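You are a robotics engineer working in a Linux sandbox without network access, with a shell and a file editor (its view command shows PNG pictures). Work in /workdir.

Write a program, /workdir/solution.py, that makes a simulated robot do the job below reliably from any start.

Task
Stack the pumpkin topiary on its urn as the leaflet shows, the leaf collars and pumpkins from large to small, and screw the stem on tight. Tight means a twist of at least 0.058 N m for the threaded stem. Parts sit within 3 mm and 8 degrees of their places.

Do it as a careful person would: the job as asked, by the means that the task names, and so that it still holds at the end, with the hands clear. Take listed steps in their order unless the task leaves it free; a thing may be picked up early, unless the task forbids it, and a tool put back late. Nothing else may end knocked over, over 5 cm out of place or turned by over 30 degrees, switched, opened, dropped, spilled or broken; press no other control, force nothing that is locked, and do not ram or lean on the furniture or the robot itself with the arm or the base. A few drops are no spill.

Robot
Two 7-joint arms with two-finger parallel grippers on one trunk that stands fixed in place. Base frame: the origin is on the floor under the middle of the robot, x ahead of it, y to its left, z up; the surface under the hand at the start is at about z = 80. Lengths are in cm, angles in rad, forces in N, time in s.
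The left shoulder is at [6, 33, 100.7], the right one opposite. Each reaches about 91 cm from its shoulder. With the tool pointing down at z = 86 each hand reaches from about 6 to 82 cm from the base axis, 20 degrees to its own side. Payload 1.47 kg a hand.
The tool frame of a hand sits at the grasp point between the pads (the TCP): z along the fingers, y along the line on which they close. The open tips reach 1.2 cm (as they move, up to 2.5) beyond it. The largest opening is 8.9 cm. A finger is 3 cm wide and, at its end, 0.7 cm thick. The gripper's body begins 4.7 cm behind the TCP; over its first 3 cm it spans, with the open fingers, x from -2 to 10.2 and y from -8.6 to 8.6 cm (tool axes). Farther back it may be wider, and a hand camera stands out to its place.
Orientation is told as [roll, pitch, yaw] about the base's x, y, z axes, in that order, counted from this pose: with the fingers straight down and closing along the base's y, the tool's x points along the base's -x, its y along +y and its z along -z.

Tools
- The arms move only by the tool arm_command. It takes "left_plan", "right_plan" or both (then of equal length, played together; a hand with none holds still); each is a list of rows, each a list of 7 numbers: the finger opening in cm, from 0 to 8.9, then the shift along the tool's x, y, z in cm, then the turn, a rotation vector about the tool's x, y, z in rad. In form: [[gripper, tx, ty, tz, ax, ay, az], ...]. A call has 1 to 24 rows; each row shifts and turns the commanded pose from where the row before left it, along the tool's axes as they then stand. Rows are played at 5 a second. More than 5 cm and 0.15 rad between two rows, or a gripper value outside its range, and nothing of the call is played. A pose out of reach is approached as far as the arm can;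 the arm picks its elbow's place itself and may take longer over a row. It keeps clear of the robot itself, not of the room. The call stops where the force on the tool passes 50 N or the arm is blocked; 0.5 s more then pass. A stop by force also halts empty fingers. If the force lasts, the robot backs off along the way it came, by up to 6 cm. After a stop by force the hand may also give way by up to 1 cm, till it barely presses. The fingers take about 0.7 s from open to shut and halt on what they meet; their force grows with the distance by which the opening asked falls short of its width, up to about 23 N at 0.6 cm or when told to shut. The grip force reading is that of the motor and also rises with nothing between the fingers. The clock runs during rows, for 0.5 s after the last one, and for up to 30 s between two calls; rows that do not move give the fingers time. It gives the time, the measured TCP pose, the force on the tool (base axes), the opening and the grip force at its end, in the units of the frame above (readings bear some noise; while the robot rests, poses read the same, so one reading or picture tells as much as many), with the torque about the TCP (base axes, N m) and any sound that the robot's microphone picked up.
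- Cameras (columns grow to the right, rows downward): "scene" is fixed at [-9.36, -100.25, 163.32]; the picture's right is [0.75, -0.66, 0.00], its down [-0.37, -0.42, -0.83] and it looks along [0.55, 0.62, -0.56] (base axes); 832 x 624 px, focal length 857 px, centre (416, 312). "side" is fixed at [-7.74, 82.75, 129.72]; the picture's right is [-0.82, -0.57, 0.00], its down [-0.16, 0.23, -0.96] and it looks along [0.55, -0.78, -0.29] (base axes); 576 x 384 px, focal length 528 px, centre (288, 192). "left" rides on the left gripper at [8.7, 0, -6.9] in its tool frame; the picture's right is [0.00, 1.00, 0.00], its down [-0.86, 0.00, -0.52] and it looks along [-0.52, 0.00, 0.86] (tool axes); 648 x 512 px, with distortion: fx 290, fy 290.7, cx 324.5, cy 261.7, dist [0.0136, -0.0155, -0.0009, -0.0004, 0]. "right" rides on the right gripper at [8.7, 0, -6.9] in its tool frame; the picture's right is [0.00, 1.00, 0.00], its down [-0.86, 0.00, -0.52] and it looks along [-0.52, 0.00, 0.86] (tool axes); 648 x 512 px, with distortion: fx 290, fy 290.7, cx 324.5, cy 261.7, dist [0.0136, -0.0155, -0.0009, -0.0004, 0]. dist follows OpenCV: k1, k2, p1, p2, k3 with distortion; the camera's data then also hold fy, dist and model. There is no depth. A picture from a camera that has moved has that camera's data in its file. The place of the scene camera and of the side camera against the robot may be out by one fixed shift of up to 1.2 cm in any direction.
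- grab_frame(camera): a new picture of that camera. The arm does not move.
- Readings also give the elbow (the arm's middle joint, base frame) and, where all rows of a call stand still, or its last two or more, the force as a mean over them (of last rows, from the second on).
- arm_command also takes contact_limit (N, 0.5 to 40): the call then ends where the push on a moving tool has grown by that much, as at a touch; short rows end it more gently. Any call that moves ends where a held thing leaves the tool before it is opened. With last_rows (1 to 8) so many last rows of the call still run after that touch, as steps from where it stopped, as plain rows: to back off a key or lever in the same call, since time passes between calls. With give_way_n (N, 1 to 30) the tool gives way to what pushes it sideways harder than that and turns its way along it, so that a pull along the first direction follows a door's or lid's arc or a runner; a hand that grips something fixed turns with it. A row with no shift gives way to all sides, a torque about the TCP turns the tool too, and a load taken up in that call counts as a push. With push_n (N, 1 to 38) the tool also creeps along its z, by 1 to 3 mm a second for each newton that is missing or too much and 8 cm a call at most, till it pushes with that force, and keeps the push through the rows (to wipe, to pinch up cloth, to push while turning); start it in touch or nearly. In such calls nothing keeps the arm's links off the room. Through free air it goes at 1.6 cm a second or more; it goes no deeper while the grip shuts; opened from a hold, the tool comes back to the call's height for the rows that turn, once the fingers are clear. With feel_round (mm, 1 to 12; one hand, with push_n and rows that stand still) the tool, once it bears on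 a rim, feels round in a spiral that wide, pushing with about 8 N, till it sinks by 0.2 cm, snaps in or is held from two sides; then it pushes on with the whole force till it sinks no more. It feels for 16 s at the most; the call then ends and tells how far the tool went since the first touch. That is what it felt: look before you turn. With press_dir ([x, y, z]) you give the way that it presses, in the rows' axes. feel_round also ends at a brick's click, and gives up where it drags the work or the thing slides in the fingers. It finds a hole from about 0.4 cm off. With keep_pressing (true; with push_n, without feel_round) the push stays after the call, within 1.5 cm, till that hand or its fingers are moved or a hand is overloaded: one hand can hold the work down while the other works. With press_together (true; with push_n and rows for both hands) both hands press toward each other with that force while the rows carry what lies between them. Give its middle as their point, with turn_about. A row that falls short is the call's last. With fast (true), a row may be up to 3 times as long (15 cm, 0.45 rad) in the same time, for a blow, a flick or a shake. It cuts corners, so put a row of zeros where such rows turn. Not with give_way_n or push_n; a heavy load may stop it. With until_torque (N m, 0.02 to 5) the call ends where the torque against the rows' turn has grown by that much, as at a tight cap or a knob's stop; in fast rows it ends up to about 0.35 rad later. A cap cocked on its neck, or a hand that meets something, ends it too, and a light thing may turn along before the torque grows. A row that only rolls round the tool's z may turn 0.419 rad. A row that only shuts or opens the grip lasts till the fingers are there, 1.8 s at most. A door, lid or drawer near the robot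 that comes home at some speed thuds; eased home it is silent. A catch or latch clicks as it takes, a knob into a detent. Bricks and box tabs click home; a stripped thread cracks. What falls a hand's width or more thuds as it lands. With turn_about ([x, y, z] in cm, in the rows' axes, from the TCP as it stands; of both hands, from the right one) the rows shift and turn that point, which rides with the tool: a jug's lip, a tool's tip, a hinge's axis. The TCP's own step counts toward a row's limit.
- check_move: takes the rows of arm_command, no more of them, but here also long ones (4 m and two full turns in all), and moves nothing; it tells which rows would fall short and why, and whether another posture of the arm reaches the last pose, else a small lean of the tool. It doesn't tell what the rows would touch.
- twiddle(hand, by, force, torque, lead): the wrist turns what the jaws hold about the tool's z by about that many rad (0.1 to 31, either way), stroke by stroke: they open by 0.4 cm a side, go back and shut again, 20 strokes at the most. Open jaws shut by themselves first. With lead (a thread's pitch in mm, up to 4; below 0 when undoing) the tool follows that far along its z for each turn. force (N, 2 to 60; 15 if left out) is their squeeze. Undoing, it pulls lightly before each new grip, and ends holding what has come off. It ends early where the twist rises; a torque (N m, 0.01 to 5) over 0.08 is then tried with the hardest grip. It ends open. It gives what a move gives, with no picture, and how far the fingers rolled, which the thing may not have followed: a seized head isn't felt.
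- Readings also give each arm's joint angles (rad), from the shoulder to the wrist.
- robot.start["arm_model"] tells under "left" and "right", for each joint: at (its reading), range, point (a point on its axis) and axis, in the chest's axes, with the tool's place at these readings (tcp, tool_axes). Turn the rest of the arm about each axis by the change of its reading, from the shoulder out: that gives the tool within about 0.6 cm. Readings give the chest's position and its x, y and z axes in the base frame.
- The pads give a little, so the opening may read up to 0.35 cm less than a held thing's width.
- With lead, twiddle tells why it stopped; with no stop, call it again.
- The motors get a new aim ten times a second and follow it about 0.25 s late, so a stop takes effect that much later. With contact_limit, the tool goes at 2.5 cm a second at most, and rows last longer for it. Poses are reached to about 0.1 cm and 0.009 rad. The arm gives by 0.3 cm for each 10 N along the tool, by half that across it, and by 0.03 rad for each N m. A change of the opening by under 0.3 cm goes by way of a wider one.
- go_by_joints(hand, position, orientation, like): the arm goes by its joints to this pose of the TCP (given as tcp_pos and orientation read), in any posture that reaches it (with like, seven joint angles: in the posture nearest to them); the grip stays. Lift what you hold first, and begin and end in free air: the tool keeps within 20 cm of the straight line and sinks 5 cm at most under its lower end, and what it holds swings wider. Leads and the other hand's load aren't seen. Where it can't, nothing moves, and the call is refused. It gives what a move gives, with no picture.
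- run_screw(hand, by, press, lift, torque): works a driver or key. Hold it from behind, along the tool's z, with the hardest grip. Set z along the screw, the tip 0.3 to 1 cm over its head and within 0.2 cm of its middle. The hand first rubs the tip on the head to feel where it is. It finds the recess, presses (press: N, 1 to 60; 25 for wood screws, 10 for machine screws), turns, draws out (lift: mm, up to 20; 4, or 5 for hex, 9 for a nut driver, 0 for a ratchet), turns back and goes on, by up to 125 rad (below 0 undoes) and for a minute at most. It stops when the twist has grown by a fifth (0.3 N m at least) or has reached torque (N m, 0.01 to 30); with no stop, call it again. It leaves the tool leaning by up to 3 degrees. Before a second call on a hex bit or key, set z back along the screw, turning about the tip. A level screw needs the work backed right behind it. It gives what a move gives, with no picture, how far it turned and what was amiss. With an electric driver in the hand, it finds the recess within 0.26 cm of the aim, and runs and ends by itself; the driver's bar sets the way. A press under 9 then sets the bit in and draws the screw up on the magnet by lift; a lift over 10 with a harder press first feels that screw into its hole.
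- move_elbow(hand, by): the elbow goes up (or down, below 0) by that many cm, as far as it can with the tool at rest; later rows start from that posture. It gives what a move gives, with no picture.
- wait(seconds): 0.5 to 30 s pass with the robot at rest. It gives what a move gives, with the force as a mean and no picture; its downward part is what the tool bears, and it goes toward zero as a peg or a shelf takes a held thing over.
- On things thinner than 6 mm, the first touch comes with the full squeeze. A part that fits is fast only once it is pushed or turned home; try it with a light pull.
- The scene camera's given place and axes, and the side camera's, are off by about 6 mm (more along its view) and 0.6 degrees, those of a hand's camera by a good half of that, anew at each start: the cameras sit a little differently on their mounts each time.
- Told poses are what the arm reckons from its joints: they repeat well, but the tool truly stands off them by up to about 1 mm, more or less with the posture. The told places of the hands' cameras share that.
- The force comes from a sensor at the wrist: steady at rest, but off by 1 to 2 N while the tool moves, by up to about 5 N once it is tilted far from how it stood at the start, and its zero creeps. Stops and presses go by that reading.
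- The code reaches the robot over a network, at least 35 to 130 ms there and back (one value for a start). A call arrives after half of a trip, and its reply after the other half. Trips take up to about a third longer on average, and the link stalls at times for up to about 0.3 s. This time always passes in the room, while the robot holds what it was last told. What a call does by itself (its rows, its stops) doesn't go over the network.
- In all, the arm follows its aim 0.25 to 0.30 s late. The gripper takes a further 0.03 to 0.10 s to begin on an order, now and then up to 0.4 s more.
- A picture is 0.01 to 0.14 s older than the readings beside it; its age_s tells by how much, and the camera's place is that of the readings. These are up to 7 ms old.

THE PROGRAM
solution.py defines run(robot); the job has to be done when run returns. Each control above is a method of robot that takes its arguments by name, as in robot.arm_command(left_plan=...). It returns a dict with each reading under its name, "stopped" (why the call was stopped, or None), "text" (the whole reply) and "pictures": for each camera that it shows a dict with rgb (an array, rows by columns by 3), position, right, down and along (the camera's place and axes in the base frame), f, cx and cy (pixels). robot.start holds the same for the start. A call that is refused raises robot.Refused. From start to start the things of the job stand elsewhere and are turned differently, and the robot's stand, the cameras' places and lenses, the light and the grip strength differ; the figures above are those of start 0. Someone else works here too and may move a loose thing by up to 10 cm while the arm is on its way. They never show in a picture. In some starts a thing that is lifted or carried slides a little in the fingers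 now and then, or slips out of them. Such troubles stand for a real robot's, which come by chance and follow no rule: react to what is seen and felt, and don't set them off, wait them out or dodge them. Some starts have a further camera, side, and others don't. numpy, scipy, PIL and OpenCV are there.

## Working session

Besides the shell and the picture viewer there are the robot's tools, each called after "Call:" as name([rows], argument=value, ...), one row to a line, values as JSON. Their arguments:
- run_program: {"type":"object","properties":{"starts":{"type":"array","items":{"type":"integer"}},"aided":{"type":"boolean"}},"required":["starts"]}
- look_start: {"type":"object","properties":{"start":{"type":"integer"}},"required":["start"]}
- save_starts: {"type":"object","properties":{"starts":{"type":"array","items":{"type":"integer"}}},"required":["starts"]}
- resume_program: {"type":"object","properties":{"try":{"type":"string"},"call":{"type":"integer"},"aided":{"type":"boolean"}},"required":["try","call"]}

Start 0 reads:
time: 0.0
left_tcp_pos: [38.24, 8.61, 111.79]
left_orientation: [0.002, 0.0, 0.0]
left_force: [0.0, 0.0, 0.0]
left_wrist_torque: [0.0, 0.0, 0.0]
left_finger_gap: 8.89
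left_grip_force: 0.1
left_joint angles: [0.838, -0.239, -0.161, 1.855, -0.038, 1.524, -2.459]
left_elbow: [5.39, 34.99, 130.4]
right_tcp_pos: [35.33, -16.91, 111.82]
right_orientation: [0.0, -0.002, 0.0]
right_force: [0.0, 0.0, 0.0]
right_wrist_torque: [0.0, 0.0, 0.0]
right_finger_gap: 8.89
right_grip_force: 0.0
right_joint angles: [1.08, -0.525, -0.408, 2.047, -0.201, 1.583, -2.421]
right_elbow: [2.9, -43.31, 128.51]
chest position: [-0.0, 0.0, 100.69]
chest axes: [[1.0, 0.0, 0.0], [0.0, 1.0, 0.0], [0.0, 0.0, 1.0]]
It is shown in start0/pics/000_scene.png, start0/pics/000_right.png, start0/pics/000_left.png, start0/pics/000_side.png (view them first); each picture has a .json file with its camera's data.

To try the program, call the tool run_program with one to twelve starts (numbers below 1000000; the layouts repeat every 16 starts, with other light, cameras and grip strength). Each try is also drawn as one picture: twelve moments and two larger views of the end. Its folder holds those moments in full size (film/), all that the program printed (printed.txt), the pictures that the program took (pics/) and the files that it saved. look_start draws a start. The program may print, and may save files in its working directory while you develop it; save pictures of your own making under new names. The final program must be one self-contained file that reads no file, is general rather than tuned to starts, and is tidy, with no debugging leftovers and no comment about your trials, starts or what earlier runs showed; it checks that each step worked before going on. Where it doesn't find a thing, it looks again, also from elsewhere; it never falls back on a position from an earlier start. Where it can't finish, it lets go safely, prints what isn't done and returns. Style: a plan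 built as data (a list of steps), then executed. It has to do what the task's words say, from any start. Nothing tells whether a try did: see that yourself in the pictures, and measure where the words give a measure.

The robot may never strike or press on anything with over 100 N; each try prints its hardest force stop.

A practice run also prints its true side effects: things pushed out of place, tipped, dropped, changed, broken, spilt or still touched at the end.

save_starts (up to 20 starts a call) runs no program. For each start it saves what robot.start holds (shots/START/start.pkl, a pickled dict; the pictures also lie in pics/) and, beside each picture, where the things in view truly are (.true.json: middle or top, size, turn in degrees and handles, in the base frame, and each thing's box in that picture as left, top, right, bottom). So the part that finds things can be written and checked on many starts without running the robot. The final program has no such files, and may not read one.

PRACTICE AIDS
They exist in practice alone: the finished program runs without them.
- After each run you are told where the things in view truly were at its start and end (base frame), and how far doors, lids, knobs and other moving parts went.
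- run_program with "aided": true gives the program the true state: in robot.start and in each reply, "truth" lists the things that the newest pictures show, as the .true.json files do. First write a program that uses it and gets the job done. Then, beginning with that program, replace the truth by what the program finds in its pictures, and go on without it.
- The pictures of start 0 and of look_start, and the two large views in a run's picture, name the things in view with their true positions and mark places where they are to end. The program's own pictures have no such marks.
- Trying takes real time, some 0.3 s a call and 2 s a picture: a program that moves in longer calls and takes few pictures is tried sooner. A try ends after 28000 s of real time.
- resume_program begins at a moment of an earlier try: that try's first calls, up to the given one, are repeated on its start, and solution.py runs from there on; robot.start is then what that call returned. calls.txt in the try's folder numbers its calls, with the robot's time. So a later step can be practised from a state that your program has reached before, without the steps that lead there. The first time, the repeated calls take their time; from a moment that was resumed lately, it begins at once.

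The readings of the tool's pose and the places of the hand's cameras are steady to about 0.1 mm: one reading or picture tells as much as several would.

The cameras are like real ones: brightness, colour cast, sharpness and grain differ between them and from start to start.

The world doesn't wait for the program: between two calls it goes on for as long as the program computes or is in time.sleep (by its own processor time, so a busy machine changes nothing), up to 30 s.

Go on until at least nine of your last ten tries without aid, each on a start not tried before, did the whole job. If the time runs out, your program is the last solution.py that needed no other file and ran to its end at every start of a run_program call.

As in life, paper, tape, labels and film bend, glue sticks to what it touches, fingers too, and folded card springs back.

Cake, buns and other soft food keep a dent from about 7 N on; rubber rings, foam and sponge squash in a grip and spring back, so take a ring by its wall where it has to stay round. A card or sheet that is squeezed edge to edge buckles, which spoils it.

```bash
cd /workdir; ls -laR . | head -50; for f in start0/pics/*.json; do echo $f; cat $f; echo; done; nproc; free -g; python3 -c "import cv2, scipy, numpy; print(cv2.__version__, scipy.__version__, numpy.__version__)"; pip list 2>/dev/null
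```

```text
.:
total 16
drwxr-xr-x  4 agent agent 4096 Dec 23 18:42 .
drwxr-xr-x 22 root  root  4096 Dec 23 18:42 ..
drwxr-xr-x  2 agent agent 4096 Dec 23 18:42 pics
drwxr-xr-x  3 agent agent 4096 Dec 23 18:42 start0

./pics:
total 8
drwxr-xr-x 2 agent agent 4096 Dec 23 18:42 .
drwxr-xr-x 4 agent agent 4096 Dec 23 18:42 ..

./start0:
total 12
drwxr-xr-x 3 agent agent 4096 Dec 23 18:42 .
drwxr-xr-x 4 agent agent 4096 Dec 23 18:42 ..
drwxr-xr-x 2 agent agent 4096 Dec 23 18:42 pics

./start0/pics:
total 1848
drwxr-xr-x 2 agent agent   4096 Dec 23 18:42 .
drwxr-xr-x 3 agent agent   4096 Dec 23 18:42 ..
-rw-r--r-- 1 agent agent    271 Jan  1  1970 000_left.json
-rw-r--r-- 1 agent agent 437978 Jan  1  1970 000_left.png
-rw-r--r-- 1 agent agent    274 Jan  1  1970 000_right.json
-rw-r--r-- 1 agent agent 400168 Jan  1  1970 000_right.png
-rw-r--r-- 1 agent agent    196 Jan  1  1970 000_scene.json
-rw-r--r-- 1 agent agent 692151 Jan  1  1970 000_scene.png
-rw-r--r-- 1 agent agent    195 Jan  1  1970 000_side.json
-rw-r--r-- 1 agent agent 335664 Jan  1  1970 000_side.png
start0/pics/000_left.json
{"position": [29.62, 8.53, 118.6], "right": [-0.0013, 1.0, 0.0008], "down": [0.8565, 0.0008, 0.5162], "along": [0.5162, 0.0014, -0.8565], "f": 290.0, "cx": 324.5, "cy": 261.7, "fy": 290.7, "dist": [0.0136, -0.0155, -0.0009, -0.0004, 0], "model": "radial", "age_s": 0.028}
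start0/pics/000_right.json
{"position": [26.65, -16.9, 118.72], "right": [-0.0008, 1.0, -0.0003], "down": [0.8557, 0.0009, 0.5176], "along": [0.5176, 0.0002, -0.8557], "f": 290.0, "cx": 324.5, "cy": 261.7, "fy": 290.7, "dist": [0.0136, -0.0155, -0.0009, -0.0004, 0], "model": "radial", "age_s": 0.032}
start0/pics/000_scene.json
{"position": [-9.36, -100.25, 163.32], "right": [0.7481, -0.6636, 0.0], "down": [-0.3726, -0.42, -0.8275], "along": [0.5491, 0.6191, -0.5615], "f": 857.2, "cx": 416.0, "cy": 312.0, "age_s": 0.083}
start0/pics/000_side.json
{"position": [-7.74, 82.75, 129.72], "right": [-0.8185, -0.5745, 0.0], "down": [-0.1648, 0.2348, -0.958], "along": [0.5504, -0.7841, -0.2868], "f": 527.5, "cx": 288.0, "cy": 192.0, "age_s": 0.13}
2
               total        used        free      shared  buff/cache   available
Mem:               3           0           3           0           0           3
Swap:              0           0           0
4.12.0 1.16.1 2.3.5
```

View /workdir/start0/pics/000_scene.png

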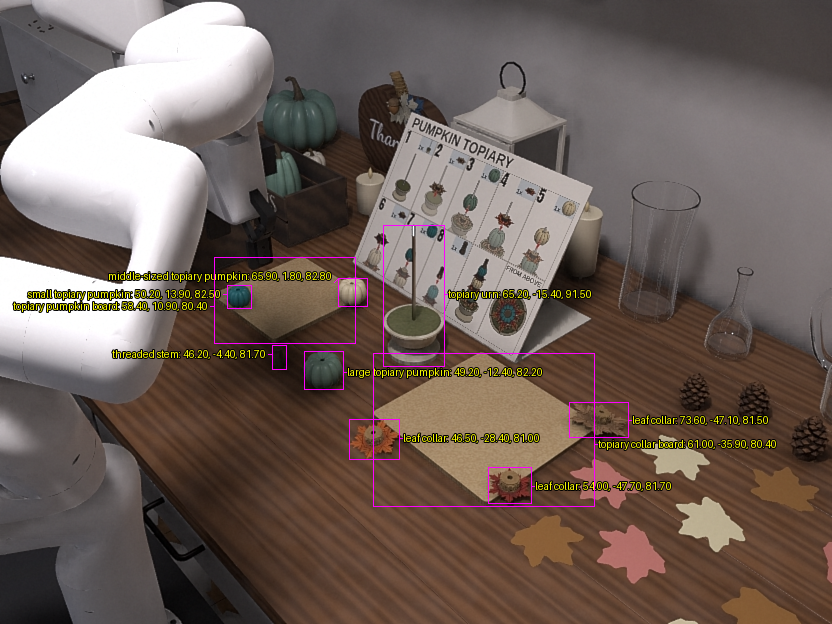

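View /workdir/start0/pics/000_right.png

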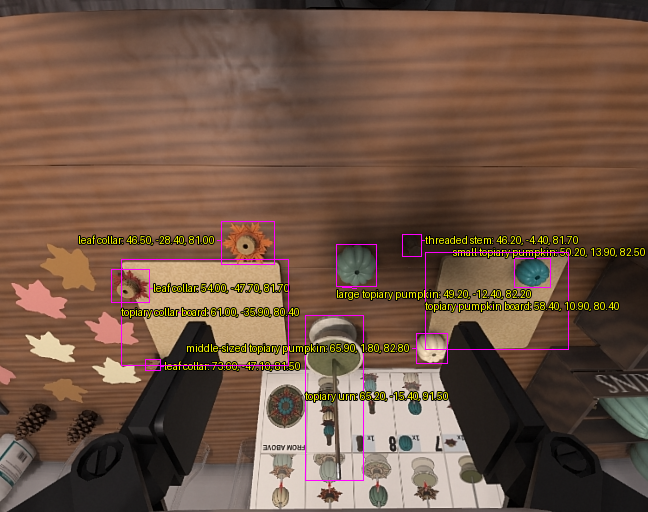

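View /workdir/start0/pics/000_left.png

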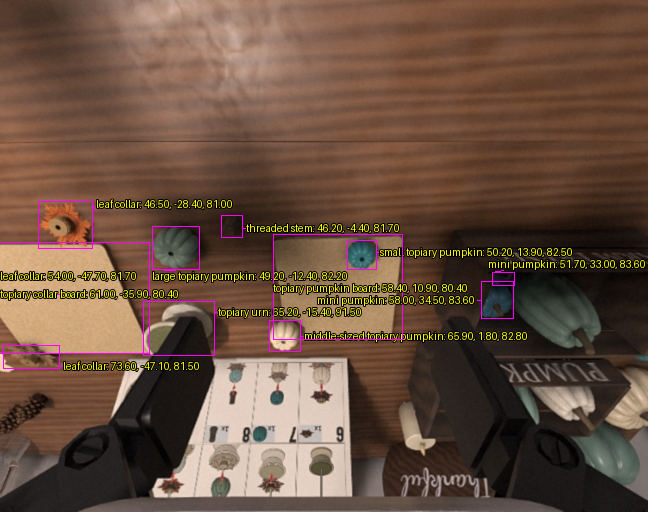

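View /workdir/start0/pics/000_side.png

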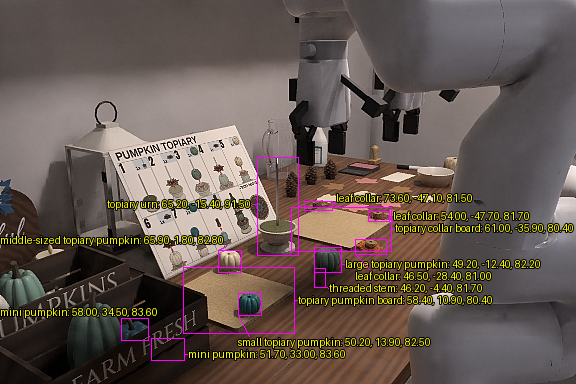

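Call:
save_starts(starts=[0,1,2,3,4,5,6,7,8,9,10,11,12,13,14,15])

```text
shots/0: start.pkl, pics/000_scene.true.json, pics/000_right.true.json, pics/000_left.true.json, pics/000_side.true.json
shots/1: start.pkl, pics/000_scene.true.json, pics/000_right.true.json, pics/000_left.true.json, pics/000_side.true.json
shots/2: start.pkl, pics/000_scene.true.json, pics/000_right.true.json, pics/000_left.true.json, pics/000_side.true.json
shots/3: start.pkl, pics/000_scene.true.json, pics/000_right.true.json, pics/000_left.true.json, pics/000_side.true.json
shots/4: start.pkl, pics/000_scene.true.json, pics/000_right.true.json, pics/000_left.true.json, pics/000_side.true.json
shots/5: start.pkl, pics/000_scene.true.json, pics/000_right.true.json, pics/000_left.true.json, pics/000_side.true.json
shots/6: start.pkl, pics/000_scene.true.json, pics/000_right.true.json, pics/000_left.true.json, pics/000_side.true.json
shots/7: start.pkl, pics/000_scene.true.json, pics/000_right.true.json, pics/000_left.true.json, pics/000_side.true.json
shots/8: start.pkl, pics/000_scene.true.json, pics/000_right.true.json, pics/000_left.true.json, pics/000_side.true.json
shots/9: start.pkl, pics/000_scene.true.json, pics/000_right.true.json, pics/000_left.true.json, pics/000_side.true.json
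shots/10: start.pkl, pics/000_scene.true.json, pics/000_right.true.json, pics/000_left.true.json, pics/000_side.true.json
shots/11: start.pkl, pics/000_scene.true.json, pics/000_right.true.json, pics/000_left.true.json, pics/000_side.true.json
shots/12: start.pkl, pics/000_scene.true.json, pics/000_right.true.json, pics/000_left.true.json, pics/000_side.true.json
shots/13: start.pkl, pics/000_scene.true.json, pics/000_right.true.json, pics/000_left.true.json, pics/000_side.true.json
shots/14: start.pkl, pics/000_scene.true.json, pics/000_right.true.json, pics/000_left.true.json, pics/000_side.true.json
shots/15: start.pkl, pics/000_scene.true.json, pics/000_right.true.json, pics/000_left.true.json, pics/000_side.true.json
```

```bash
cd /workdir; ls -R shots/0; cat shots/0/pics/000_scene.true.json; python3 -c "
import pickle
d=pickle.load(open('shots/0/start.pkl','rb'))
for k,v in d.items():
    if k=='pictures':
        for c,p in v.items(): print(c,{a:(b if a!='rgb' else b.shape) for a,b in p.items()})
    else: print(k,':',v)
"
```

```text
shots/0:
pics
start.pkl

shots/0/pics:
000_left.json
000_left.png
000_left.true.json
000_right.json
000_right.png
000_right.true.json
000_scene.json
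000_scene.png
000_scene.true.json
000_side.json
000_side.png
000_side.true.json
{"time_s": 0.0, "things": [{"name": "topiary urn", "centre": [65.2, -15.4, 91.5], "size": [9.8, 9.8, 23.1], "yaw": -13.0, "tilt": 0, "foot_top_z": [80.0, 103.1], "box": [383, 225, 444, 366]}, {"name": "leaf collar", "centre": [73.6, -47.1, 81.5], "size": [8.4, 9.7, 1.6], "yaw": -179.0, "tilt": 14, "foot_top_z": [79.6, 83.3], "box": [569, 402, 628, 437]}, {"name": "large topiary pumpkin", "centre": [49.2, -12.4, 82.2], "size": [5.9, 5.9, 4.4], "yaw": -58.0, "tilt": 0, "foot_top_z": [80.0, 84.4], "box": [304, 351, 343, 389]}, {"name": "leaf collar", "centre": [46.5, -28.4, 81.0], "size": [6.8, 7.8, 1.6], "yaw": -119.0, "tilt": 8, "foot_top_z": [79.5, 82.5], "box": [349, 419, 399, 459]}, {"name": "middle-sized topiary pumpkin", "centre": [65.9, 1.8, 82.8], "size": [5.0, 5.0, 3.8], "yaw": 168.0, "tilt": 0, "foot_top_z": [80.9, 84.7], "box": [338, 278, 367, 306]}, {"name": "leaf collar", "centre": [54.0, -47.7, 81.7], "size": [5.7, 6.5, 1.6], "yaw": 73.0, "tilt": 0, "foot_top_z": [80.9, 82.5], "box": [488, 467, 531, 503]}, {"name": "small topiary pumpkin", "centre": [50.2, 13.9, 82.5], "size": [4.1, 4.1, 3.2], "yaw": 78.0, "tilt": 0, "foot_top_z": [80.9, 84.1], "box": [227, 285, 251, 308]}, {"name": "threaded stem", "centre": [46.2, -4.4, 81.7], "size": [2.1, 2.1, 3.4], "yaw": 113.0, "tilt": 0, "foot_top_z": [80.0, 83.4], "box": [272, 345, 286, 369]}, {"name": "topiary pumpkin board", "centre": [58.4, 10.9, 80.4], "size": [19.0, 20.0, 0.9], "yaw": -88.0, "tilt": 0, "foot_top_z": [80.0, 80.9], "box": [214, 257, 355, 343]}, {"name": "mini pumpkin", "centre": [51.7, 33.0, 83.6], "size": [5.7, 5.7, 5.9], "yaw": 118.0, "tilt": 0, "foot_top_z": [80.6, 86.5]}, {"name": "mini pumpkin", "centre": [58.0, 34.5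, 83.6], "size": [5.7, 5.7, 5.9], "yaw": -5.0, "tilt": 0, "foot_top_z": [80.6, 86.5]}, {"name": "topiary collar board", "centre": [61.0, -35.9, 80.4], "size": [24.0, 23.0, 0.9], "yaw": -90.0, "tilt": 0, "foot_top_z": [80.0, 80.9], "box": [373, 353, 594, 506]}]}stopped : None
text : time: 0.0
left_tcp_pos: [38.24, 8.61, 111.79]
left_orientation: [0.002, 0.0, 0.0]
left_force: [0.0, 0.0, 0.0]
left_wrist_torque: [0.0, 0.0, 0.0]
left_finger_gap: 8.89
left_grip_force: 0.1
left_joint angles: [0.838, -0.239, -0.161, 1.855, -0.038, 1.524, -2.459]
left_elbow: [5.39, 34.99, 130.4]
right_tcp_pos: [35.33, -16.91, 111.82]
right_orientation: [0.0, -0.002, 0.0]
right_force: [0.0, 0.0, 0.0]
right_wrist_torque: [0.0, 0.0, 0.0]
right_finger_gap: 8.89
right_grip_force: 0.0
right_joint angles: [1.08, -0.525, -0.408, 2.047, -0.201, 1.583, -2.421]
right_elbow: [2.9, -43.31, 128.51]
chest position: [-0.0, 0.0, 100.69]
chest axes: [[1.0, 0.0, 0.0], [0.0, 1.0, 0.0], [0.0, 0.0, 1.0]]
time : 0.0
left_tcp_pos : [38.24, 8.61, 111.79]
left_orientation : [0.002, 0.0, 0.0]
left_force : [0.0, 0.0, 0.0]
left_wrist_torque : [0.0, 0.0, 0.0]
left_finger_gap : 8.89
left_grip_force : 0.1
left_joint angles : [0.838, -0.239, -0.161, 1.855, -0.038, 1.524, -2.459]
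left_elbow : [5.39, 34.99, 130.4]
right_tcp_pos : [35.33, -16.91, 111.82]
right_orientation : [0.0, -0.002, 0.0]
right_force : [0.0, 0.0, 0.0]
right_wrist_torque : [0.0, 0.0, 0.0]
right_finger_gap : 8.89
right_grip_force : 0.0
right_joint angles : [1.08, -0.525, -0.408, 2.047, -0.201, 1.583, -2.421]
right_elbow : [2.9, -43.31, 128.51]
chest position : [-0.0, 0.0, 100.69]
chest axes : [[1.0, 0.0, 0.0], [0.0, 1.0, 0.0], [0.0, 0.0, 1.0]]
scene {'position': array([  -9.36, -100.25,  163.32]), 'right': array([ 0.7481, -0.6636,  0.    ]), 'down': array([-0.3726, -0.42  , -0.8275]), 'along': array([ 0.5491,  0.6191, -0.5615]), 'f': 857.2, 'cx': 416.0, 'cy': 312.0, 'age_s': 0.083, 'rgb': (624, 832, 3)}
right {'position': array([ 26.65, -16.9 , 118.72]), 'right': array([-8.e-04,  1.e+00, -3.e-04]), 'down': array([0.8557, 0.0009, 0.5176]), 'along': array([ 5.176e-01,  2.000e-04, -8.557e-01]), 'f': 290.0, 'cx': 324.5, 'cy': 261.7, 'fy': 290.7, 'dist': array([ 0.0136, -0.0155, -0.0009, -0.0004,  0.    ]), 'model': 'radial', 'age_s': 0.032, 'rgb': (512, 648, 3)}
left {'position': array([ 29.62,   8.53, 118.6 ]), 'right': array([-1.3e-03,  1.0e+00,  8.0e-04]), 'down': array([8.565e-01, 8.000e-04, 5.162e-01]), 'along': array([ 0.5162,  0.0014, -0.8565]), 'f': 290.0, 'cx': 324.5, 'cy': 261.7, 'fy': 290.7, 'dist': array([ 0.0136, -0.0155, -0.0009, -0.0004,  0.    ]), 'model': 'radial', 'age_s': 0.028, 'rgb': (512, 648, 3)}
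side {'position': array([ -7.74,  82.75, 129.72]), 'right': array([-0.8185, -0.5745,  0.    ]), 'down': array([-0.1648,  0.2348, -0.958 ]), 'along': array([ 0.5504, -0.7841, -0.2868]), 'f': 527.5, 'cx': 288.0, 'cy': 192.0, 'age_s': 0.13, 'rgb': (384, 576, 3)}
arm_model : {'left': {'at': [0.83723, -0.23894, -0.16057, 1.85494, -0.03857, 1.52402, -2.45865], 'range': [[-3.05433, 3.05433], [-2.02458, 2.05949], [-3.05433, 3.05433], [-0.05236, 3.15905], [-3.05433, 3.05433], [-1.65806, 3.10669], [-3.05433, 3.05433]], 'point': [[6.0, 33.0, 0.0], [6.0, 33.0, 0.0], [1.36, 38.15, 28.47], [5.35, 34.97, 29.69], [32.36, 13.38, 35.78], [32.36, 13.38, 35.78], [38.25, 8.59, 26.07]], 'axis': [[0.0, 0.0, -1.0], [0.7428, 0.6695, 0.0], [0.1584, -0.1758, -0.9716], [0.6292, 0.7763, -0.0379], [-0.7748, 0.6304, 0.0481], [0.6311, 0.7757, 0.0007], [0.0006, -0.0014, 1.0]], 'slides': [False, False, False, False, False, False, False], 'tcp': [38.24, 8.61, 11.09], 'tool_axes': [[-1.0, 0.0, 0.0006], [0.0, 1.0, 0.0014], [-0.0006, 0.0014, -1.0]]}, 'right': {'at': [1.08123, -0.52604, -0.40893, 2.04727, -0.20141, 1.58284, -2.4213], 'range': [[-3.05433, 3.05433], [-2.02458, 2.05949], [-3.05433, 3.05433], [-0.05236, 3.15905], [-3.05433, 3.05433], [-1.65806, 3.10669], [-3.05433, 3.05433]], 'point': [[6.0, -33.0, 0.0], [6.0, -33.0, 0.0], [-0.92, -45.98, 25.34], [2.88, -43.29, 27.76], [29.57, -21.93, 35.79], [29.57, -21.93, 35.79], [35.3, -16.92, 26.1]], 'axis': [[0.0, 0.0, 1.0], [-0.8825, 0.4703, 0.0], [-0.2361, -0.4432, 0.8648], [-0.6481, 0.7349, 0.1996], [0.7517, 0.6594, 0.0129], [-0.6595, 0.7517, -0.0004], [0.0009, 0.0003, -1.0]], 'slides': [False, False, False, False, False, False, False], 'tcp': [35.31, -16.91, 11.12], 'tool_axes': [[-1.0, 0.0002, -0.0009], [0.0002, 1.0, 0.0003], [0.0009, 0.0003, -1.0]]}}
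```

```bash
cd /workdir; mkdir -p dev; cat > dev/sum.py <<'E'
import json,pickle,glob,sys
import numpy as np,cv2
for s in range(16):
    th={}
    for f in sorted(glob.glob(f'shots/{s}/pics/*.true.json')):
        for t in json.load(open(f))['things']:
            th[(t['name'],tuple(t['centre']))]=t
    d=pickle.load(open(f'shots/{s}/start.pkl','rb'))
    print('==',s,d['left_tcp_pos'],d['right_tcp_pos'],d['chest position'],list(d['pictures']),d['pictures']['scene']['position'])
    for k in sorted(th):
        t=th[k]
        if 'mini' in t['name']: continue
        print('   ',t['name'][:22].ljust(22),t['centre'],t['size'],t['yaw'],t['tilt'],t['foot_top_z'])
ims=[pickle.load(open(f'shots/{s}/start.pkl','rb'))['pictures']['scene']['rgb'] for s in range(16)]
for k in range(4):
    a=ims[4*k:4*k+4]
    cv2.imwrite(f'dev/m{k}.png',np.vstack([np.hstack(a[:2]),np.hstack(a[2:])])[...,::-1])
E
python3 dev/sum.py
```

```text
== 0 [38.24, 8.61, 111.79] [35.33, -16.91, 111.82] [-0.0, 0.0, 100.69] ['scene', 'right', 'left', 'side'] [  -9.36 -100.25  163.32]
    large topiary pumpkin  [49.2, -12.4, 82.2] [5.9, 5.9, 4.4] -58.0 0 [80.0, 84.4]
    leaf collar            [46.5, -28.4, 81.0] [6.8, 7.8, 1.6] -119.0 8 [79.5, 82.5]
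    leaf collar            [54.0, -47.7, 81.7] [5.7, 6.5, 1.6] 73.0 0 [80.9, 82.5]
    leaf collar            [73.6, -47.1, 81.5] [8.4, 9.7, 1.6] -179.0 14 [79.6, 83.3]
    middle-sized topiary p [65.9, 1.8, 82.8] [5.0, 5.0, 3.8] 168.0 0 [80.9, 84.7]
    small topiary pumpkin  [50.2, 13.9, 82.5] [4.1, 4.1, 3.2] 78.0 0 [80.9, 84.1]
    threaded stem          [46.2, -4.4, 81.7] [2.1, 2.1, 3.4] 113.0 0 [80.0, 83.4]
    topiary collar board   [61.0, -35.9, 80.4] [24.0, 23.0, 0.9] -90.0 0 [80.0, 80.9]
    topiary pumpkin board  [58.4, 10.9, 80.4] [19.0, 20.0, 0.9] -88.0 0 [80.0, 80.9]
    topiary urn            [65.2, -15.4, 91.5] [9.8, 9.8, 23.1] -13.0 0 [80.0, 103.1]
== 1 [35.88, 15.77, 111.49] [36.5, -14.22, 115.34] [-0.0, -0.02, 100.7] ['scene', 'right', 'left', 'side'] [ 36.49  34.16 167.22]
    large topiary pumpkin  [62.3, 10.8, 83.1] [5.9, 5.9, 4.4] -72.0 0 [80.9, 85.3]
    leaf collar            [50.6, -39.4, 81.7] [5.7, 6.5, 1.6] 104.0 0 [80.9, 82.5]
    leaf collar            [56.9, -51.1, 81.7] [8.4, 9.7, 1.6] 33.0 0 [80.9, 82.5]
    leaf collar            [64.0, -30.1, 81.7] [6.8, 7.8, 1.6] -133.0 0 [80.9, 82.5]
    middle-sized topiary p [64.5, -0.2, 82.8] [5.0, 5.0, 3.8] 70.0 0 [80.9, 84.7]
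    small topiary pumpkin  [76.3, 9.2, 81.6] [4.1, 4.1, 3.2] -101.0 0 [80.0, 83.2]
    tall foam gourd        [62.0, 36.7, 87.5] [8.0, 8.1, 13.9] -76.0 0 [80.6, 94.5]
    threaded stem          [54.2, -30.9, 82.6] [2.1, 2.1, 3.4] 44.0 0 [80.9, 84.3]
    topiary pumpkin board  [61.1, 4.7, 80.4] [19.0, 20.0, 0.9] -84.0 0 [80.0, 80.9]
    topiary urn            [51.3, -15.2, 91.5] [9.8, 9.8, 23.1] -156.0 0 [80.0, 103.1]
    wooden crate           [60.0, 36.0, 85.5] [15.0, 27.0, 11.0] 0.0 0 [80.0, 91.0]
== 2 [37.44, 11.64, 111.27] [34.44, -18.65, 113.83] [0.01, 0.0, 100.7] ['scene', 'right', 'left', 'side'] [ 21.04 -74.08 167.3 ]
    large topiary pumpkin  [69.5, -4.2, 82.7] [5.9, 5.9, 4.4] -4.0 29 [79.2, 86.3]
    leaf collar            [52.8, -54.3, 81.5] [5.7, 6.5, 1.6] 76.0 16 [79.7, 83.2]
    leaf collar            [55.6, -32.1, 81.7] [6.8, 7.8, 1.6] 12.0 0 [80.9, 82.5]
    leaf collar            [65.8, -53.2, 81.5] [8.4, 9.7, 1.6] 140.0 14 [79.2, 83.8]
    middle-sized topiary p [81.8, 15.2, 81.9] [5.0, 5.0, 3.8] 176.0 180 [80.0, 83.8]
    small topiary pumpkin  [62.5, 13.4, 82.5] [4.1, 4.1, 3.2] 97.0 0 [80.9, 84.1]
    tall foam gourd        [62.0, 36.7, 87.5] [8.0, 8.1, 13.9] -76.0 0 [80.6, 94.5]
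    threaded stem          [52.8, -0.8, 80.9] [2.1, 2.1, 3.4] -90.0 94 [79.3, 82.5]
    topiary pumpkin board  [64.7, 6.3, 80.4] [19.0, 20.0, 0.9] -88.0 0 [80.0, 80.9]
    topiary urn            [54.9, -14.8, 91.5] [9.8, 9.8, 23.1] -149.0 0 [80.0, 103.1]
    wooden crate           [60.0, 36.0, 85.5] [15.0, 27.0, 11.0] 0.0 0 [80.0, 91.0]
== 3 [38.66, 6.41, 112.35] [29.13, -65.72, 107.41] [-0.0, 0.0, 100.7] ['scene', 'right', 'left', 'side'] [ 31.07 -90.78 159.13]Traceback (most recent call last):
  File "/workdir/dev/sum.py", line 13, in <module>
    print('   ',t['name'][:22].ljust(22),t['centre'],t['size'],t['yaw'],t['tilt'],t['foot_top_z'])
                                                     ~^^^^^^^^
KeyError: 'size'
```

View /workdir/dev/m0.png

```text
The path /workdir/dev/m0.png does not exist. Please provide a valid path.
```

```bash
cd /workdir; cat > dev/sum.py <<'E'
import json,pickle,glob,sys
import numpy as np,cv2
for s in range(3,16):
    th={}
    for f in sorted(glob.glob(f'shots/{s}/pics/*.true.json')):
        for t in json.load(open(f))['things']:
            if 'centre' not in t or 'size' not in t:
                print('      ?',t); continue
            th[(t['name'],tuple(t['centre']))]=t
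    d=pickle.load(open(f'shots/{s}/start.pkl','rb'))
    print('==',s,d['left_tcp_pos'],d['right_tcp_pos'],d['left_orientation'],d['right_orientation'],len(d['pictures']),d['pictures']['scene']['position'])
    for k in sorted(th):
        t=th[k]
        if not any(w in t['name'] for w in ('topiary','collar','stem')): continue
        print('   ',t['name'][:16].ljust(16),t['centre'],t['size'][0],t['yaw'],t['tilt'])
ims=[pickle.load(open(f'shots/{s}/start.pkl','rb'))['pictures']['scene']['rgb'] for s in range(16)]
for k in range(4):
    a=ims[4*k:4*k+4]
    cv2.imwrite(f'dev/m{k}.png',np.vstack([np.hstack(a[:2]),np.hstack(a[2:])])[...,::-1])
E
python3 dev/sum.py
```

```text
      ? {'name': 'fabric maple leaf', 'centre': [61.5, -61.3, 80.0], 'corners': [[57.8, -58.9, 80.0], [56.9, -63.3, 80.0], [65.4, -64.4, 80.0], [65.6, -59.9, 80.0]], 'top_z': 80.0, 'own_corners': [[65.6, -59.9, 80.0], [57.8, -58.9, 80.0], [56.9, -63.3, 80.0], [65.4, -64.4, 80.0]], 'lies_open': 1.0}
      ? {'name': 'fabric maple leaf', 'centre': [60.9, -80.8, 80.0], 'corners': [[58.3, -77.2, 80.0], [55.9, -81.0, 80.0], [63.5, -85.0, 80.0], [65.2, -80.9, 80.0]], 'top_z': 80.0, 'own_corners': [[65.2, -80.9, 80.0], [58.3, -77.2, 80.0], [55.9, -81.0, 80.0], [63.5, -85.0, 80.0]], 'lies_open': 1.0}
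      ? {'name': 'fabric maple leaf', 'centre': [61.5, -61.3, 80.0], 'corners': [[57.8, -58.9, 80.0], [56.9, -63.3, 80.0], [65.4, -64.4, 80.0], [65.6, -59.9, 80.0]], 'top_z': 80.0, 'own_corners': [[65.6, -59.9, 80.0], [57.8, -58.9, 80.0], [56.9, -63.3, 80.0], [65.4, -64.4, 80.0]], 'lies_open': 1.0, 'box': [319, 343, 368, 377]}
      ? {'name': 'fabric maple leaf', 'centre': [60.9, -80.8, 80.0], 'corners': [[58.3, -77.2, 80.0], [55.9, -81.0, 80.0], [63.5, -85.0, 80.0], [65.2, -80.9, 80.0]], 'top_z': 80.0, 'own_corners': [[65.2, -80.9, 80.0], [58.3, -77.2, 80.0], [55.9, -81.0, 80.0], [63.5, -85.0, 80.0]], 'lies_open': 1.0, 'box': [210, 339, 256, 377]}
      ? {'name': 'fabric maple leaf', 'centre': [61.5, -61.3, 80.0], 'corners': [[57.8, -58.9, 80.0], [56.9, -63.3, 80.0], [65.4, -64.4, 80.0], [65.6, -59.9, 80.0]], 'top_z': 80.0, 'own_corners': [[65.6, -59.9, 80.0], [57.8, -58.9, 80.0], [56.9, -63.3, 80.0], [65.4, -64.4, 80.0]], 'lies_open': 1.0, 'box': [548, 587, 631, 624]}
      ? {'name': 'fabric maple leaf', 'centre': [60.9, -80.8, 80.0], 'corners': [[58.3, -77.2, 80.0], [55.9, -81.0, 80.0], [63.5, -85.0, 80.0], [65.2, -80.9, 80.0]], 'top_z': 80.0, 'own_corners': [[65.2, -80.9, 80.0], [58.3, -77.2, 80.0], [55.9, -81.0, 80.0], [63.5, -85.0, 80.0]], 'lies_open': 1.0}
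      ? {'name': 'fabric maple leaf', 'centre': [61.5, -61.3, 80.0], 'corners': [[57.8, -58.9, 80.0], [56.9, -63.3, 80.0], [65.4, -64.4, 80.0], [65.6, -59.9, 80.0]], 'top_z': 80.0, 'own_corners': [[65.6, -59.9, 80.0], [57.8, -58.9, 80.0], [56.9, -63.3, 80.0], [65.4, -64.4, 80.0]], 'lies_open': 1.0, 'box': [345, 173, 381, 185]}
      ? {'name': 'fabric maple leaf', 'centre': [60.9, -80.8, 80.0], 'corners': [[58.3, -77.2, 80.0], [55.9, -81.0, 80.0], [63.5, -85.0, 80.0], [65.2, -80.9, 80.0]], 'top_z': 80.0, 'own_corners': [[65.2, -80.9, 80.0], [58.3, -77.2, 80.0], [55.9, -81.0, 80.0], [63.5, -85.0, 80.0]], 'lies_open': 1.0, 'box': [375, 152, 406, 163]}
== 3 [38.66, 6.41, 112.35] [29.13, -65.72, 107.41] [-0.002, 0.0, 0.0] [0.0, 0.0, 0.0] 4 [ 31.07 -90.78 159.13]
    large topiary pu [56.0, -15.0, 82.2] 5.9 -37.0 0
    leaf collar      [58.4, -51.1, 81.7] 5.7 -168.0 0
    leaf collar      [68.7, -24.1, 80.8] 6.8 -81.0 0
    leaf collar      [75.2, -42.2, 81.7] 8.4 111.0 0
    middle-sized top [48.6, 4.1, 81.9] 5.0 161.0 180
    small topiary pu [57.0, -25.2, 81.6] 4.1 -130.0 0
    threaded stem    [65.1, -36.1, 82.6] 2.1 -19.0 0
    topiary pumpkin  [66.5, 6.6, 80.4] 19.0 -95.0 0
    topiary urn      [70.2, -13.7, 91.5] 9.8 180.0 0
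== 4 [37.0, 12.84, 109.42] [33.48, -20.3, 114.28] [0.0, 0.0, 0.0] [0.0, 0.002, 0.0] 4 [ 22.34 -83.45 161.86]
    large topiary pu [44.8, -2.8, 82.2] 5.9 -175.0 0
    leaf collar      [46.6, -30.0, 81.5] 6.8 -69.0 16
    leaf collar      [53.6, -54.1, 81.7] 5.7 -101.0 0
    leaf collar      [59.1, -33.4, 81.7] 8.4 -59.0 0
    middle-sized top [71.8, 12.7, 82.3] 5.0 -122.0 29
    small topiary pu [46.5, -19.9, 81.6] 4.1 -143.0 0
    threaded stem    [68.5, -18.8, 81.7] 2.1 117.0 0
    topiary pumpkin  [60.5, 8.0, 80.4] 19.0 -88.0 0
    topiary urn      [56.9, -15.9, 91.5] 9.8 88.0 0
      ? {'name': 'middle bench drawer', 'centre': [40.7, -19.0, 66.9], 'handles': [[18.4, -19.0, 69.0]], 'moves': 'slides', 'axis': [-1.0, 0.0, 0.0], 'now': 0.0, 'shut_open': [0.0, 36.0]}
      ? {'name': 'middle bench drawer', 'centre': [40.7, -19.0, 66.9], 'handles': [[18.4, -19.0, 69.0]], 'moves': 'slides', 'axis': [-1.0, 0.0, 0.0], 'now': 0.0, 'shut_open': [0.0, 36.0]}
      ? {'name': 'middle bench drawer', 'centre': [40.7, -19.0, 66.9], 'handles': [[18.4, -19.0, 69.0]], 'moves': 'slides', 'axis': [-1.0, 0.0, 0.0], 'now': 0.0, 'shut_open': [0.0, 36.0]}
      ? {'name': 'middle bench drawer', 'centre': [40.7, -19.0, 66.9], 'handles': [[18.4, -19.0, 69.0]], 'moves': 'slides', 'axis': [-1.0, 0.0, 0.0], 'now': 0.0, 'shut_open': [0.0, 36.0], 'box': [74, 311, 147, 384]}
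== 5 [37.35, 11.65, 109.05] [41.2, -21.14, 106.82] [0.0, 0.0, 0.0] [-0.002, 0.0, -0.002] 4 [ 57.82 -90.98 146.38]
    large topiary pu [47.8, 13.1, 83.1] 5.9 -20.0 0
    leaf collar      [48.4, -42.3, 81.7] 5.7 97.0 0
    leaf collar      [61.3, -50.7, 81.7] 8.4 -22.0 0
    leaf collar      [63.0, -21.9, 80.8] 6.8 9.0 0
    middle-sized top [66.3, -10.1, 81.9] 5.0 -8.0 0
    small topiary pu [44.2, -0.9, 82.1] 4.1 62.0 118
    threaded stem    [58.0, -41.3, 82.6] 2.1 -12.0 0
    topiary collar b [58.7, -42.1, 80.4] 24.0 -95.0 0
    topiary pumpkin  [57.5, 6.8, 80.4] 19.0 -81.0 0
    topiary urn      [48.5, -12.6, 91.5] 9.8 34.0 0
== 6 [37.17, 12.28, 113.66] [36.88, -27.95, 113.84] [0.0, 0.0, 0.0] [0.0, 0.0, 0.0] 4 [  8.81 -82.1  147.73]
    large topiary pu [54.8, -21.0, 82.2] 5.9 -50.0 0
    leaf collar      [46.8, -53.6, 81.1] 5.7 -143.0 11
    leaf collar      [61.8, -35.8, 81.7] 6.8 -22.0 0
    leaf collar      [63.2, -52.0, 81.5] 8.4 49.0 13
    middle-sized top [58.3, 10.6, 82.8] 5.0 12.0 0
    small topiary pu [45.2, -6.4, 81.6] 4.1 -41.0 0
    threaded stem    [51.2, -38.9, 82.6] 2.1 169.0 0
    topiary collar b [57.9, -39.3, 80.4] 24.0 -88.0 0
    topiary pumpkin  [59.2, 4.2, 80.4] 19.0 -101.0 0
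    topiary urn      [65.8, -14.0, 91.5] 9.8 -89.0 0
== 7 [41.31, 26.74, 113.33] [37.02, -12.85, 112.94] [0.0, -0.002, 0.0] [0.0, 0.0, 0.0] 4 [ 38.57 -72.32 150.71]
    large topiary pu [55.5, 6.5, 82.2] 5.9 -82.0 0
    leaf collar      [55.9, -39.1, 81.5] 5.7 -117.0 19
    leaf collar      [68.7, -36.8, 81.7] 8.4 -170.0 0
    leaf collar      [70.8, -16.4, 81.7] 6.8 166.0 0
    middle-sized top [55.1, 15.7, 81.9] 5.0 -92.0 0
    small topiary pu [72.8, 15.1, 82.5] 4.1 8.0 0
    threaded stem    [76.2, 4.0, 81.7] 2.1 -134.0 0
    topiary pumpkin  [67.0, 21.5, 80.4] 19.0 -81.0 0
    topiary urn      [66.7, -2.6, 91.5] 9.8 -174.0 0
== 8 [35.65, 16.22, 111.87] [36.63, -13.87, 111.56] [0.0, 0.0, 0.0] [-0.002, 0.002, 0.0] 4 [ 36.03  29.1  165.83]
    large topiary pu [51.0, -6.9, 82.2] 5.9 40.0 0
    leaf collar      [50.9, 4.0, 80.8] 6.8 -6.0 0
    leaf collar      [59.5, -30.9, 81.7] 5.7 106.0 0
    leaf collar      [76.9, -36.4, 81.2] 8.4 -123.0 10
    middle-sized top [72.7, 5.4, 82.8] 5.0 -58.0 0
    small topiary pu [65.5, 9.8, 82.5] 4.1 -138.0 0
    threaded stem    [61.9, -44.4, 81.7] 2.1 179.0 0
    topiary collar b [64.0, -30.0, 80.4] 24.0 -91.0 0
    topiary pumpkin  [65.2, 15.2, 80.4] 19.0 -96.0 0
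    topiary urn      [63.9, -10.7, 91.5] 9.8 -96.0 0
      ? {'name': 'middle bench drawer', 'centre': [40.7, -24.0, 66.9], 'handles': [[18.4, -24.0, 69.0]], 'moves': 'slides', 'axis': [-1.0, 0.0, 0.0], 'now': 0.0, 'shut_open': [0.0, 36.0]}
      ? {'name': 'middle bench drawer', 'centre': [40.7, -24.0, 66.9], 'handles': [[18.4, -24.0, 69.0]], 'moves': 'slides', 'axis': [-1.0, 0.0, 0.0], 'now': 0.0, 'shut_open': [0.0, 36.0]}
      ? {'name': 'middle bench drawer', 'centre': [40.7, -24.0, 66.9], 'handles': [[18.4, -24.0, 69.0]], 'moves': 'slides', 'axis': [-1.0, 0.0, 0.0], 'now': 0.0, 'shut_open': [0.0, 36.0], 'box': [222, 417, 232, 481]}
      ? {'name': 'middle bench drawer', 'centre': [40.7, -24.0, 66.9], 'handles': [[18.4, -24.0, 69.0]], 'moves': 'slides', 'axis': [-1.0, 0.0, 0.0], 'now': 0.0, 'shut_open': [0.0, 36.0], 'box': [449, 299, 454, 340]}
== 9 [38.36, 7.97, 116.38] [37.97, -26.49, 111.25] [0.0, 0.0, 0.0] [0.0, -0.002, 0.002] 4 [ 26.79 -97.63 141.39]
    large topiary pu [49.0, 10.1, 82.7] 5.9 -6.0 25
    leaf collar      [44.8, -33.2, 81.4] 5.7 60.0 16
    leaf collar      [47.5, -14.0, 80.8] 6.8 84.0 0
    leaf collar      [56.1, -58.2, 81.2] 8.4 132.0 10
    middle-sized top [60.5, 3.0, 82.8] 5.0 -101.0 0
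    small topiary pu [45.8, -22.9, 81.6] 4.1 -115.0 0
    threaded stem    [69.0, -18.3, 81.7] 2.1 -60.0 0
    topiary collar b [55.4, -43.8, 80.4] 24.0 -102.0 0
    topiary pumpkin  [59.7, 0.1, 80.4] 19.0 -93.0 0
    topiary urn      [60.3, -21.8, 91.5] 9.8 -88.0 0
== 10 [36.58, 14.03, 113.36] [35.93, -15.66, 112.44] [0.001, -0.001, -0.001] [-0.001, 0.0, 0.0] 4 [  2.17 -78.28 143.93]
    large topiary pu [54.4, 14.1, 83.1] 5.9 -152.0 0
    leaf collar      [44.8, -31.9, 81.4] 6.8 -7.0 14
    leaf collar      [44.8, -22.3, 80.8] 5.7 164.0 0
    leaf collar      [65.3, -51.4, 81.7] 8.4 101.0 0
    middle-sized top [60.3, -2.4, 82.8] 5.0 -107.0 0
    small topiary pu [45.4, -4.3, 81.6] 4.1 -132.0 0
    threaded stem    [47.6, -55.8, 80.9] 2.1 167.0 94
    topiary pumpkin  [60.7, 6.5, 80.4] 19.0 -91.0 0
    topiary urn      [58.2, -16.8, 91.5] 9.8 64.0 0
      ? {'name': 'middle bench drawer', 'centre': [45.7, -19.0, 66.9], 'handles': [[23.4, -19.0, 69.0]], 'moves': 'slides', 'axis': [-1.0, 0.0, 0.0], 'now': 0.0, 'shut_open': [0.0, 36.0], 'box': [23, 28, 122, 41]}
      ? {'name': 'middle bench drawer', 'centre': [45.7, -19.0, 66.9], 'handles': [[23.4, -19.0, 69.0]], 'moves': 'slides', 'axis': [-1.0, 0.0, 0.0], 'now': 0.0, 'shut_open': [0.0, 36.0]}
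      ? {'name': 'middle bench drawer', 'centre': [45.7, -19.0, 66.9], 'handles': [[23.4, -19.0, 69.0]], 'moves': 'slides', 'axis': [-1.0, 0.0, 0.0], 'now': 0.0, 'shut_open': [0.0, 36.0], 'box': [219, 392, 233, 458]}
      ? {'name': 'middle bench drawer', 'centre': [45.7, -19.0, 66.9], 'handles': [[23.4, -19.0, 69.0]], 'moves': 'slides', 'axis': [-1.0, 0.0, 0.0], 'now': 0.0, 'shut_open': [0.0, 36.0], 'box': [329, 218, 372, 305]}
== 11 [37.44, 11.5, 106.68] [43.11, -24.14, 108.16] [0.0, 0.0, 0.0] [0.0, 0.001, -0.002] 4 [ 32.2  -87.27 154.54]
    large topiary pu [49.2, 14.2, 82.4] 5.9 53.0 8
    leaf collar      [50.0, -20.1, 80.8] 5.7 57.0 0
    leaf collar      [66.2, -54.1, 81.2] 8.4 53.0 8
    leaf collar      [71.2, -34.4, 81.7] 6.8 84.0 0
    middle-sized top [51.3, -6.9, 81.9] 5.0 -85.0 0
    small topiary pu [62.0, -23.9, 81.6] 4.1 91.0 0
    threaded stem    [61.9, -44.7, 82.6] 2.1 -70.0 0
    topiary collar b [62.9, -39.9, 80.4] 24.0 -91.0 0
    topiary pumpkin  [61.9, 8.4, 80.4] 19.0 -88.0 0
    topiary urn      [63.0, -13.1, 91.5] 9.8 -137.0 0
== 12 [31.69, 23.06, 114.0] [37.47, -11.31, 113.25] [0.0, 0.001, 0.002] [0.002, -0.002, 0.0] 4 [ 41.03  56.91 158.09]
    large topiary pu [54.3, 27.8, 83.1] 5.9 -178.0 0
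    leaf collar      [49.1, -20.6, 81.1] 6.8 -9.0 10
    leaf collar      [51.6, -39.9, 81.4] 5.7 -55.0 18
    leaf collar      [71.2, -40.2, 81.3] 8.4 -81.0 10
    middle-sized top [49.8, -2.1, 81.9] 5.0 -38.0 0
    small topiary pu [60.2, 14.3, 82.5] 4.1 -157.0 0
    threaded stem    [58.1, -7.1, 81.7] 2.1 145.0 0
    topiary collar b [62.6, -26.8, 80.4] 24.0 -89.0 0
    topiary pumpkin  [61.1, 22.6, 80.4] 19.0 -96.0 0
    topiary urn      [67.5, 1.9, 91.5] 9.8 79.0 0
      ? {'name': 'middle bench drawer', 'centre': [40.7, -9.0, 66.9], 'handles': [[18.4, -9.0, 69.0]], 'moves': 'slides', 'axis': [-1.0, 0.0, 0.0], 'now': 0.0, 'shut_open': [0.0, 36.0]}
      ? {'name': 'middle bench drawer', 'centre': [40.7, -9.0, 66.9], 'handles': [[18.4, -9.0, 69.0]], 'moves': 'slides', 'axis': [-1.0, 0.0, 0.0], 'now': 0.0, 'shut_open': [0.0, 36.0]}
      ? {'name': 'middle bench drawer', 'centre': [40.7, -9.0, 66.9], 'handles': [[18.4, -9.0, 69.0]], 'moves': 'slides', 'axis': [-1.0, 0.0, 0.0], 'now': 0.0, 'shut_open': [0.0, 36.0], 'box': [237, 427, 274, 492]}
      ? {'name': 'middle bench drawer', 'centre': [40.7, -9.0, 66.9], 'handles': [[18.4, -9.0, 69.0]], 'moves': 'slides', 'axis': [-1.0, 0.0, 0.0], 'now': 0.0, 'shut_open': [0.0, 36.0], 'box': [411, 294, 538, 384]}
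== 13 [37.35, 27.32, 113.69] [37.95, -9.77, 111.22] [0.001, -0.002, 0.0] [0.0, 0.002, 0.0] 4 [ 15.86 -72.3  159.55]
    large topiary pu [44.0, 23.8, 82.6] 5.9 97.0 20
    leaf collar      [45.6, -24.5, 81.4] 5.7 44.0 15
    leaf collar      [51.9, -45.0, 81.2] 8.4 -28.0 10
    leaf collar      [66.2, -9.3, 80.8] 6.8 -13.0 0
    middle-sized top [76.3, 18.7, 81.9] 5.0 54.0 0
    small topiary pu [55.0, 2.1, 81.6] 4.1 170.0 180
    threaded stem    [63.5, 1.4, 81.7] 2.1 -115.0 0
    topiary collar b [58.8, -30.6, 80.4] 24.0 -87.0 0
    topiary pumpkin  [56.0, 17.6, 80.4] 19.0 -87.0 0
    topiary urn      [46.8, -4.8, 91.5] 9.8 83.0 0
== 14 [34.3, 18.9, 115.85] [36.66, -13.57, 116.39] [0.002, 0.002, 0.0] [0.003, 0.0, 0.002] 4 [  4.86  78.02 163.06]
    large topiary pu [49.7, 1.8, 83.1] 5.9 -132.0 0
    leaf collar      [49.6, -42.6, 81.4] 5.7 -11.0 16
    leaf collar      [49.8, -26.9, 81.7] 6.8 -52.0 0
    leaf collar      [71.7, -40.4, 81.5] 8.4 -12.0 15
    middle-sized top [64.1, 19.2, 82.8] 5.0 -168.0 0
    small topiary pu [64.7, -1.7, 81.6] 4.1 93.0 180
    threaded stem    [47.5, -8.9, 81.7] 2.1 -76.0 0
    topiary pumpkin  [55.5, 12.0, 80.4] 19.0 -79.0 0
    topiary urn      [62.7, -7.8, 91.5] 9.8 -159.0 0
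== 15 [35.92, 15.57, 113.77] [37.85, -10.19, 116.55] [0.0, 0.0, 0.0] [-0.002, 0.0, -0.002] 4 [ 26.8  -72.37 145.  ]
    large topiary pu [56.0, 22.9, 83.1] 5.9 15.0 0
    leaf collar      [47.2, -38.7, 81.5] 5.7 14.0 19
    leaf collar      [51.0, -13.8, 81.6] 6.8 -174.0 17
    leaf collar      [60.0, -35.0, 81.7] 8.4 95.0 0
    middle-sized top [59.4, 9.8, 82.3] 5.0 -173.0 22
    small topiary pu [64.6, -9.7, 81.6] 4.1 -8.0 0
    threaded stem    [47.3, -1.4, 81.7] 2.1 -84.0 0
    topiary collar b [57.2, -27.0, 80.4] 24.0 -96.0 0
    topiary pumpkin  [55.7, 20.4, 80.4] 19.0 -74.0 0
    topiary urn      [59.4, -0.1, 91.5] 9.8 -80.0 0
```

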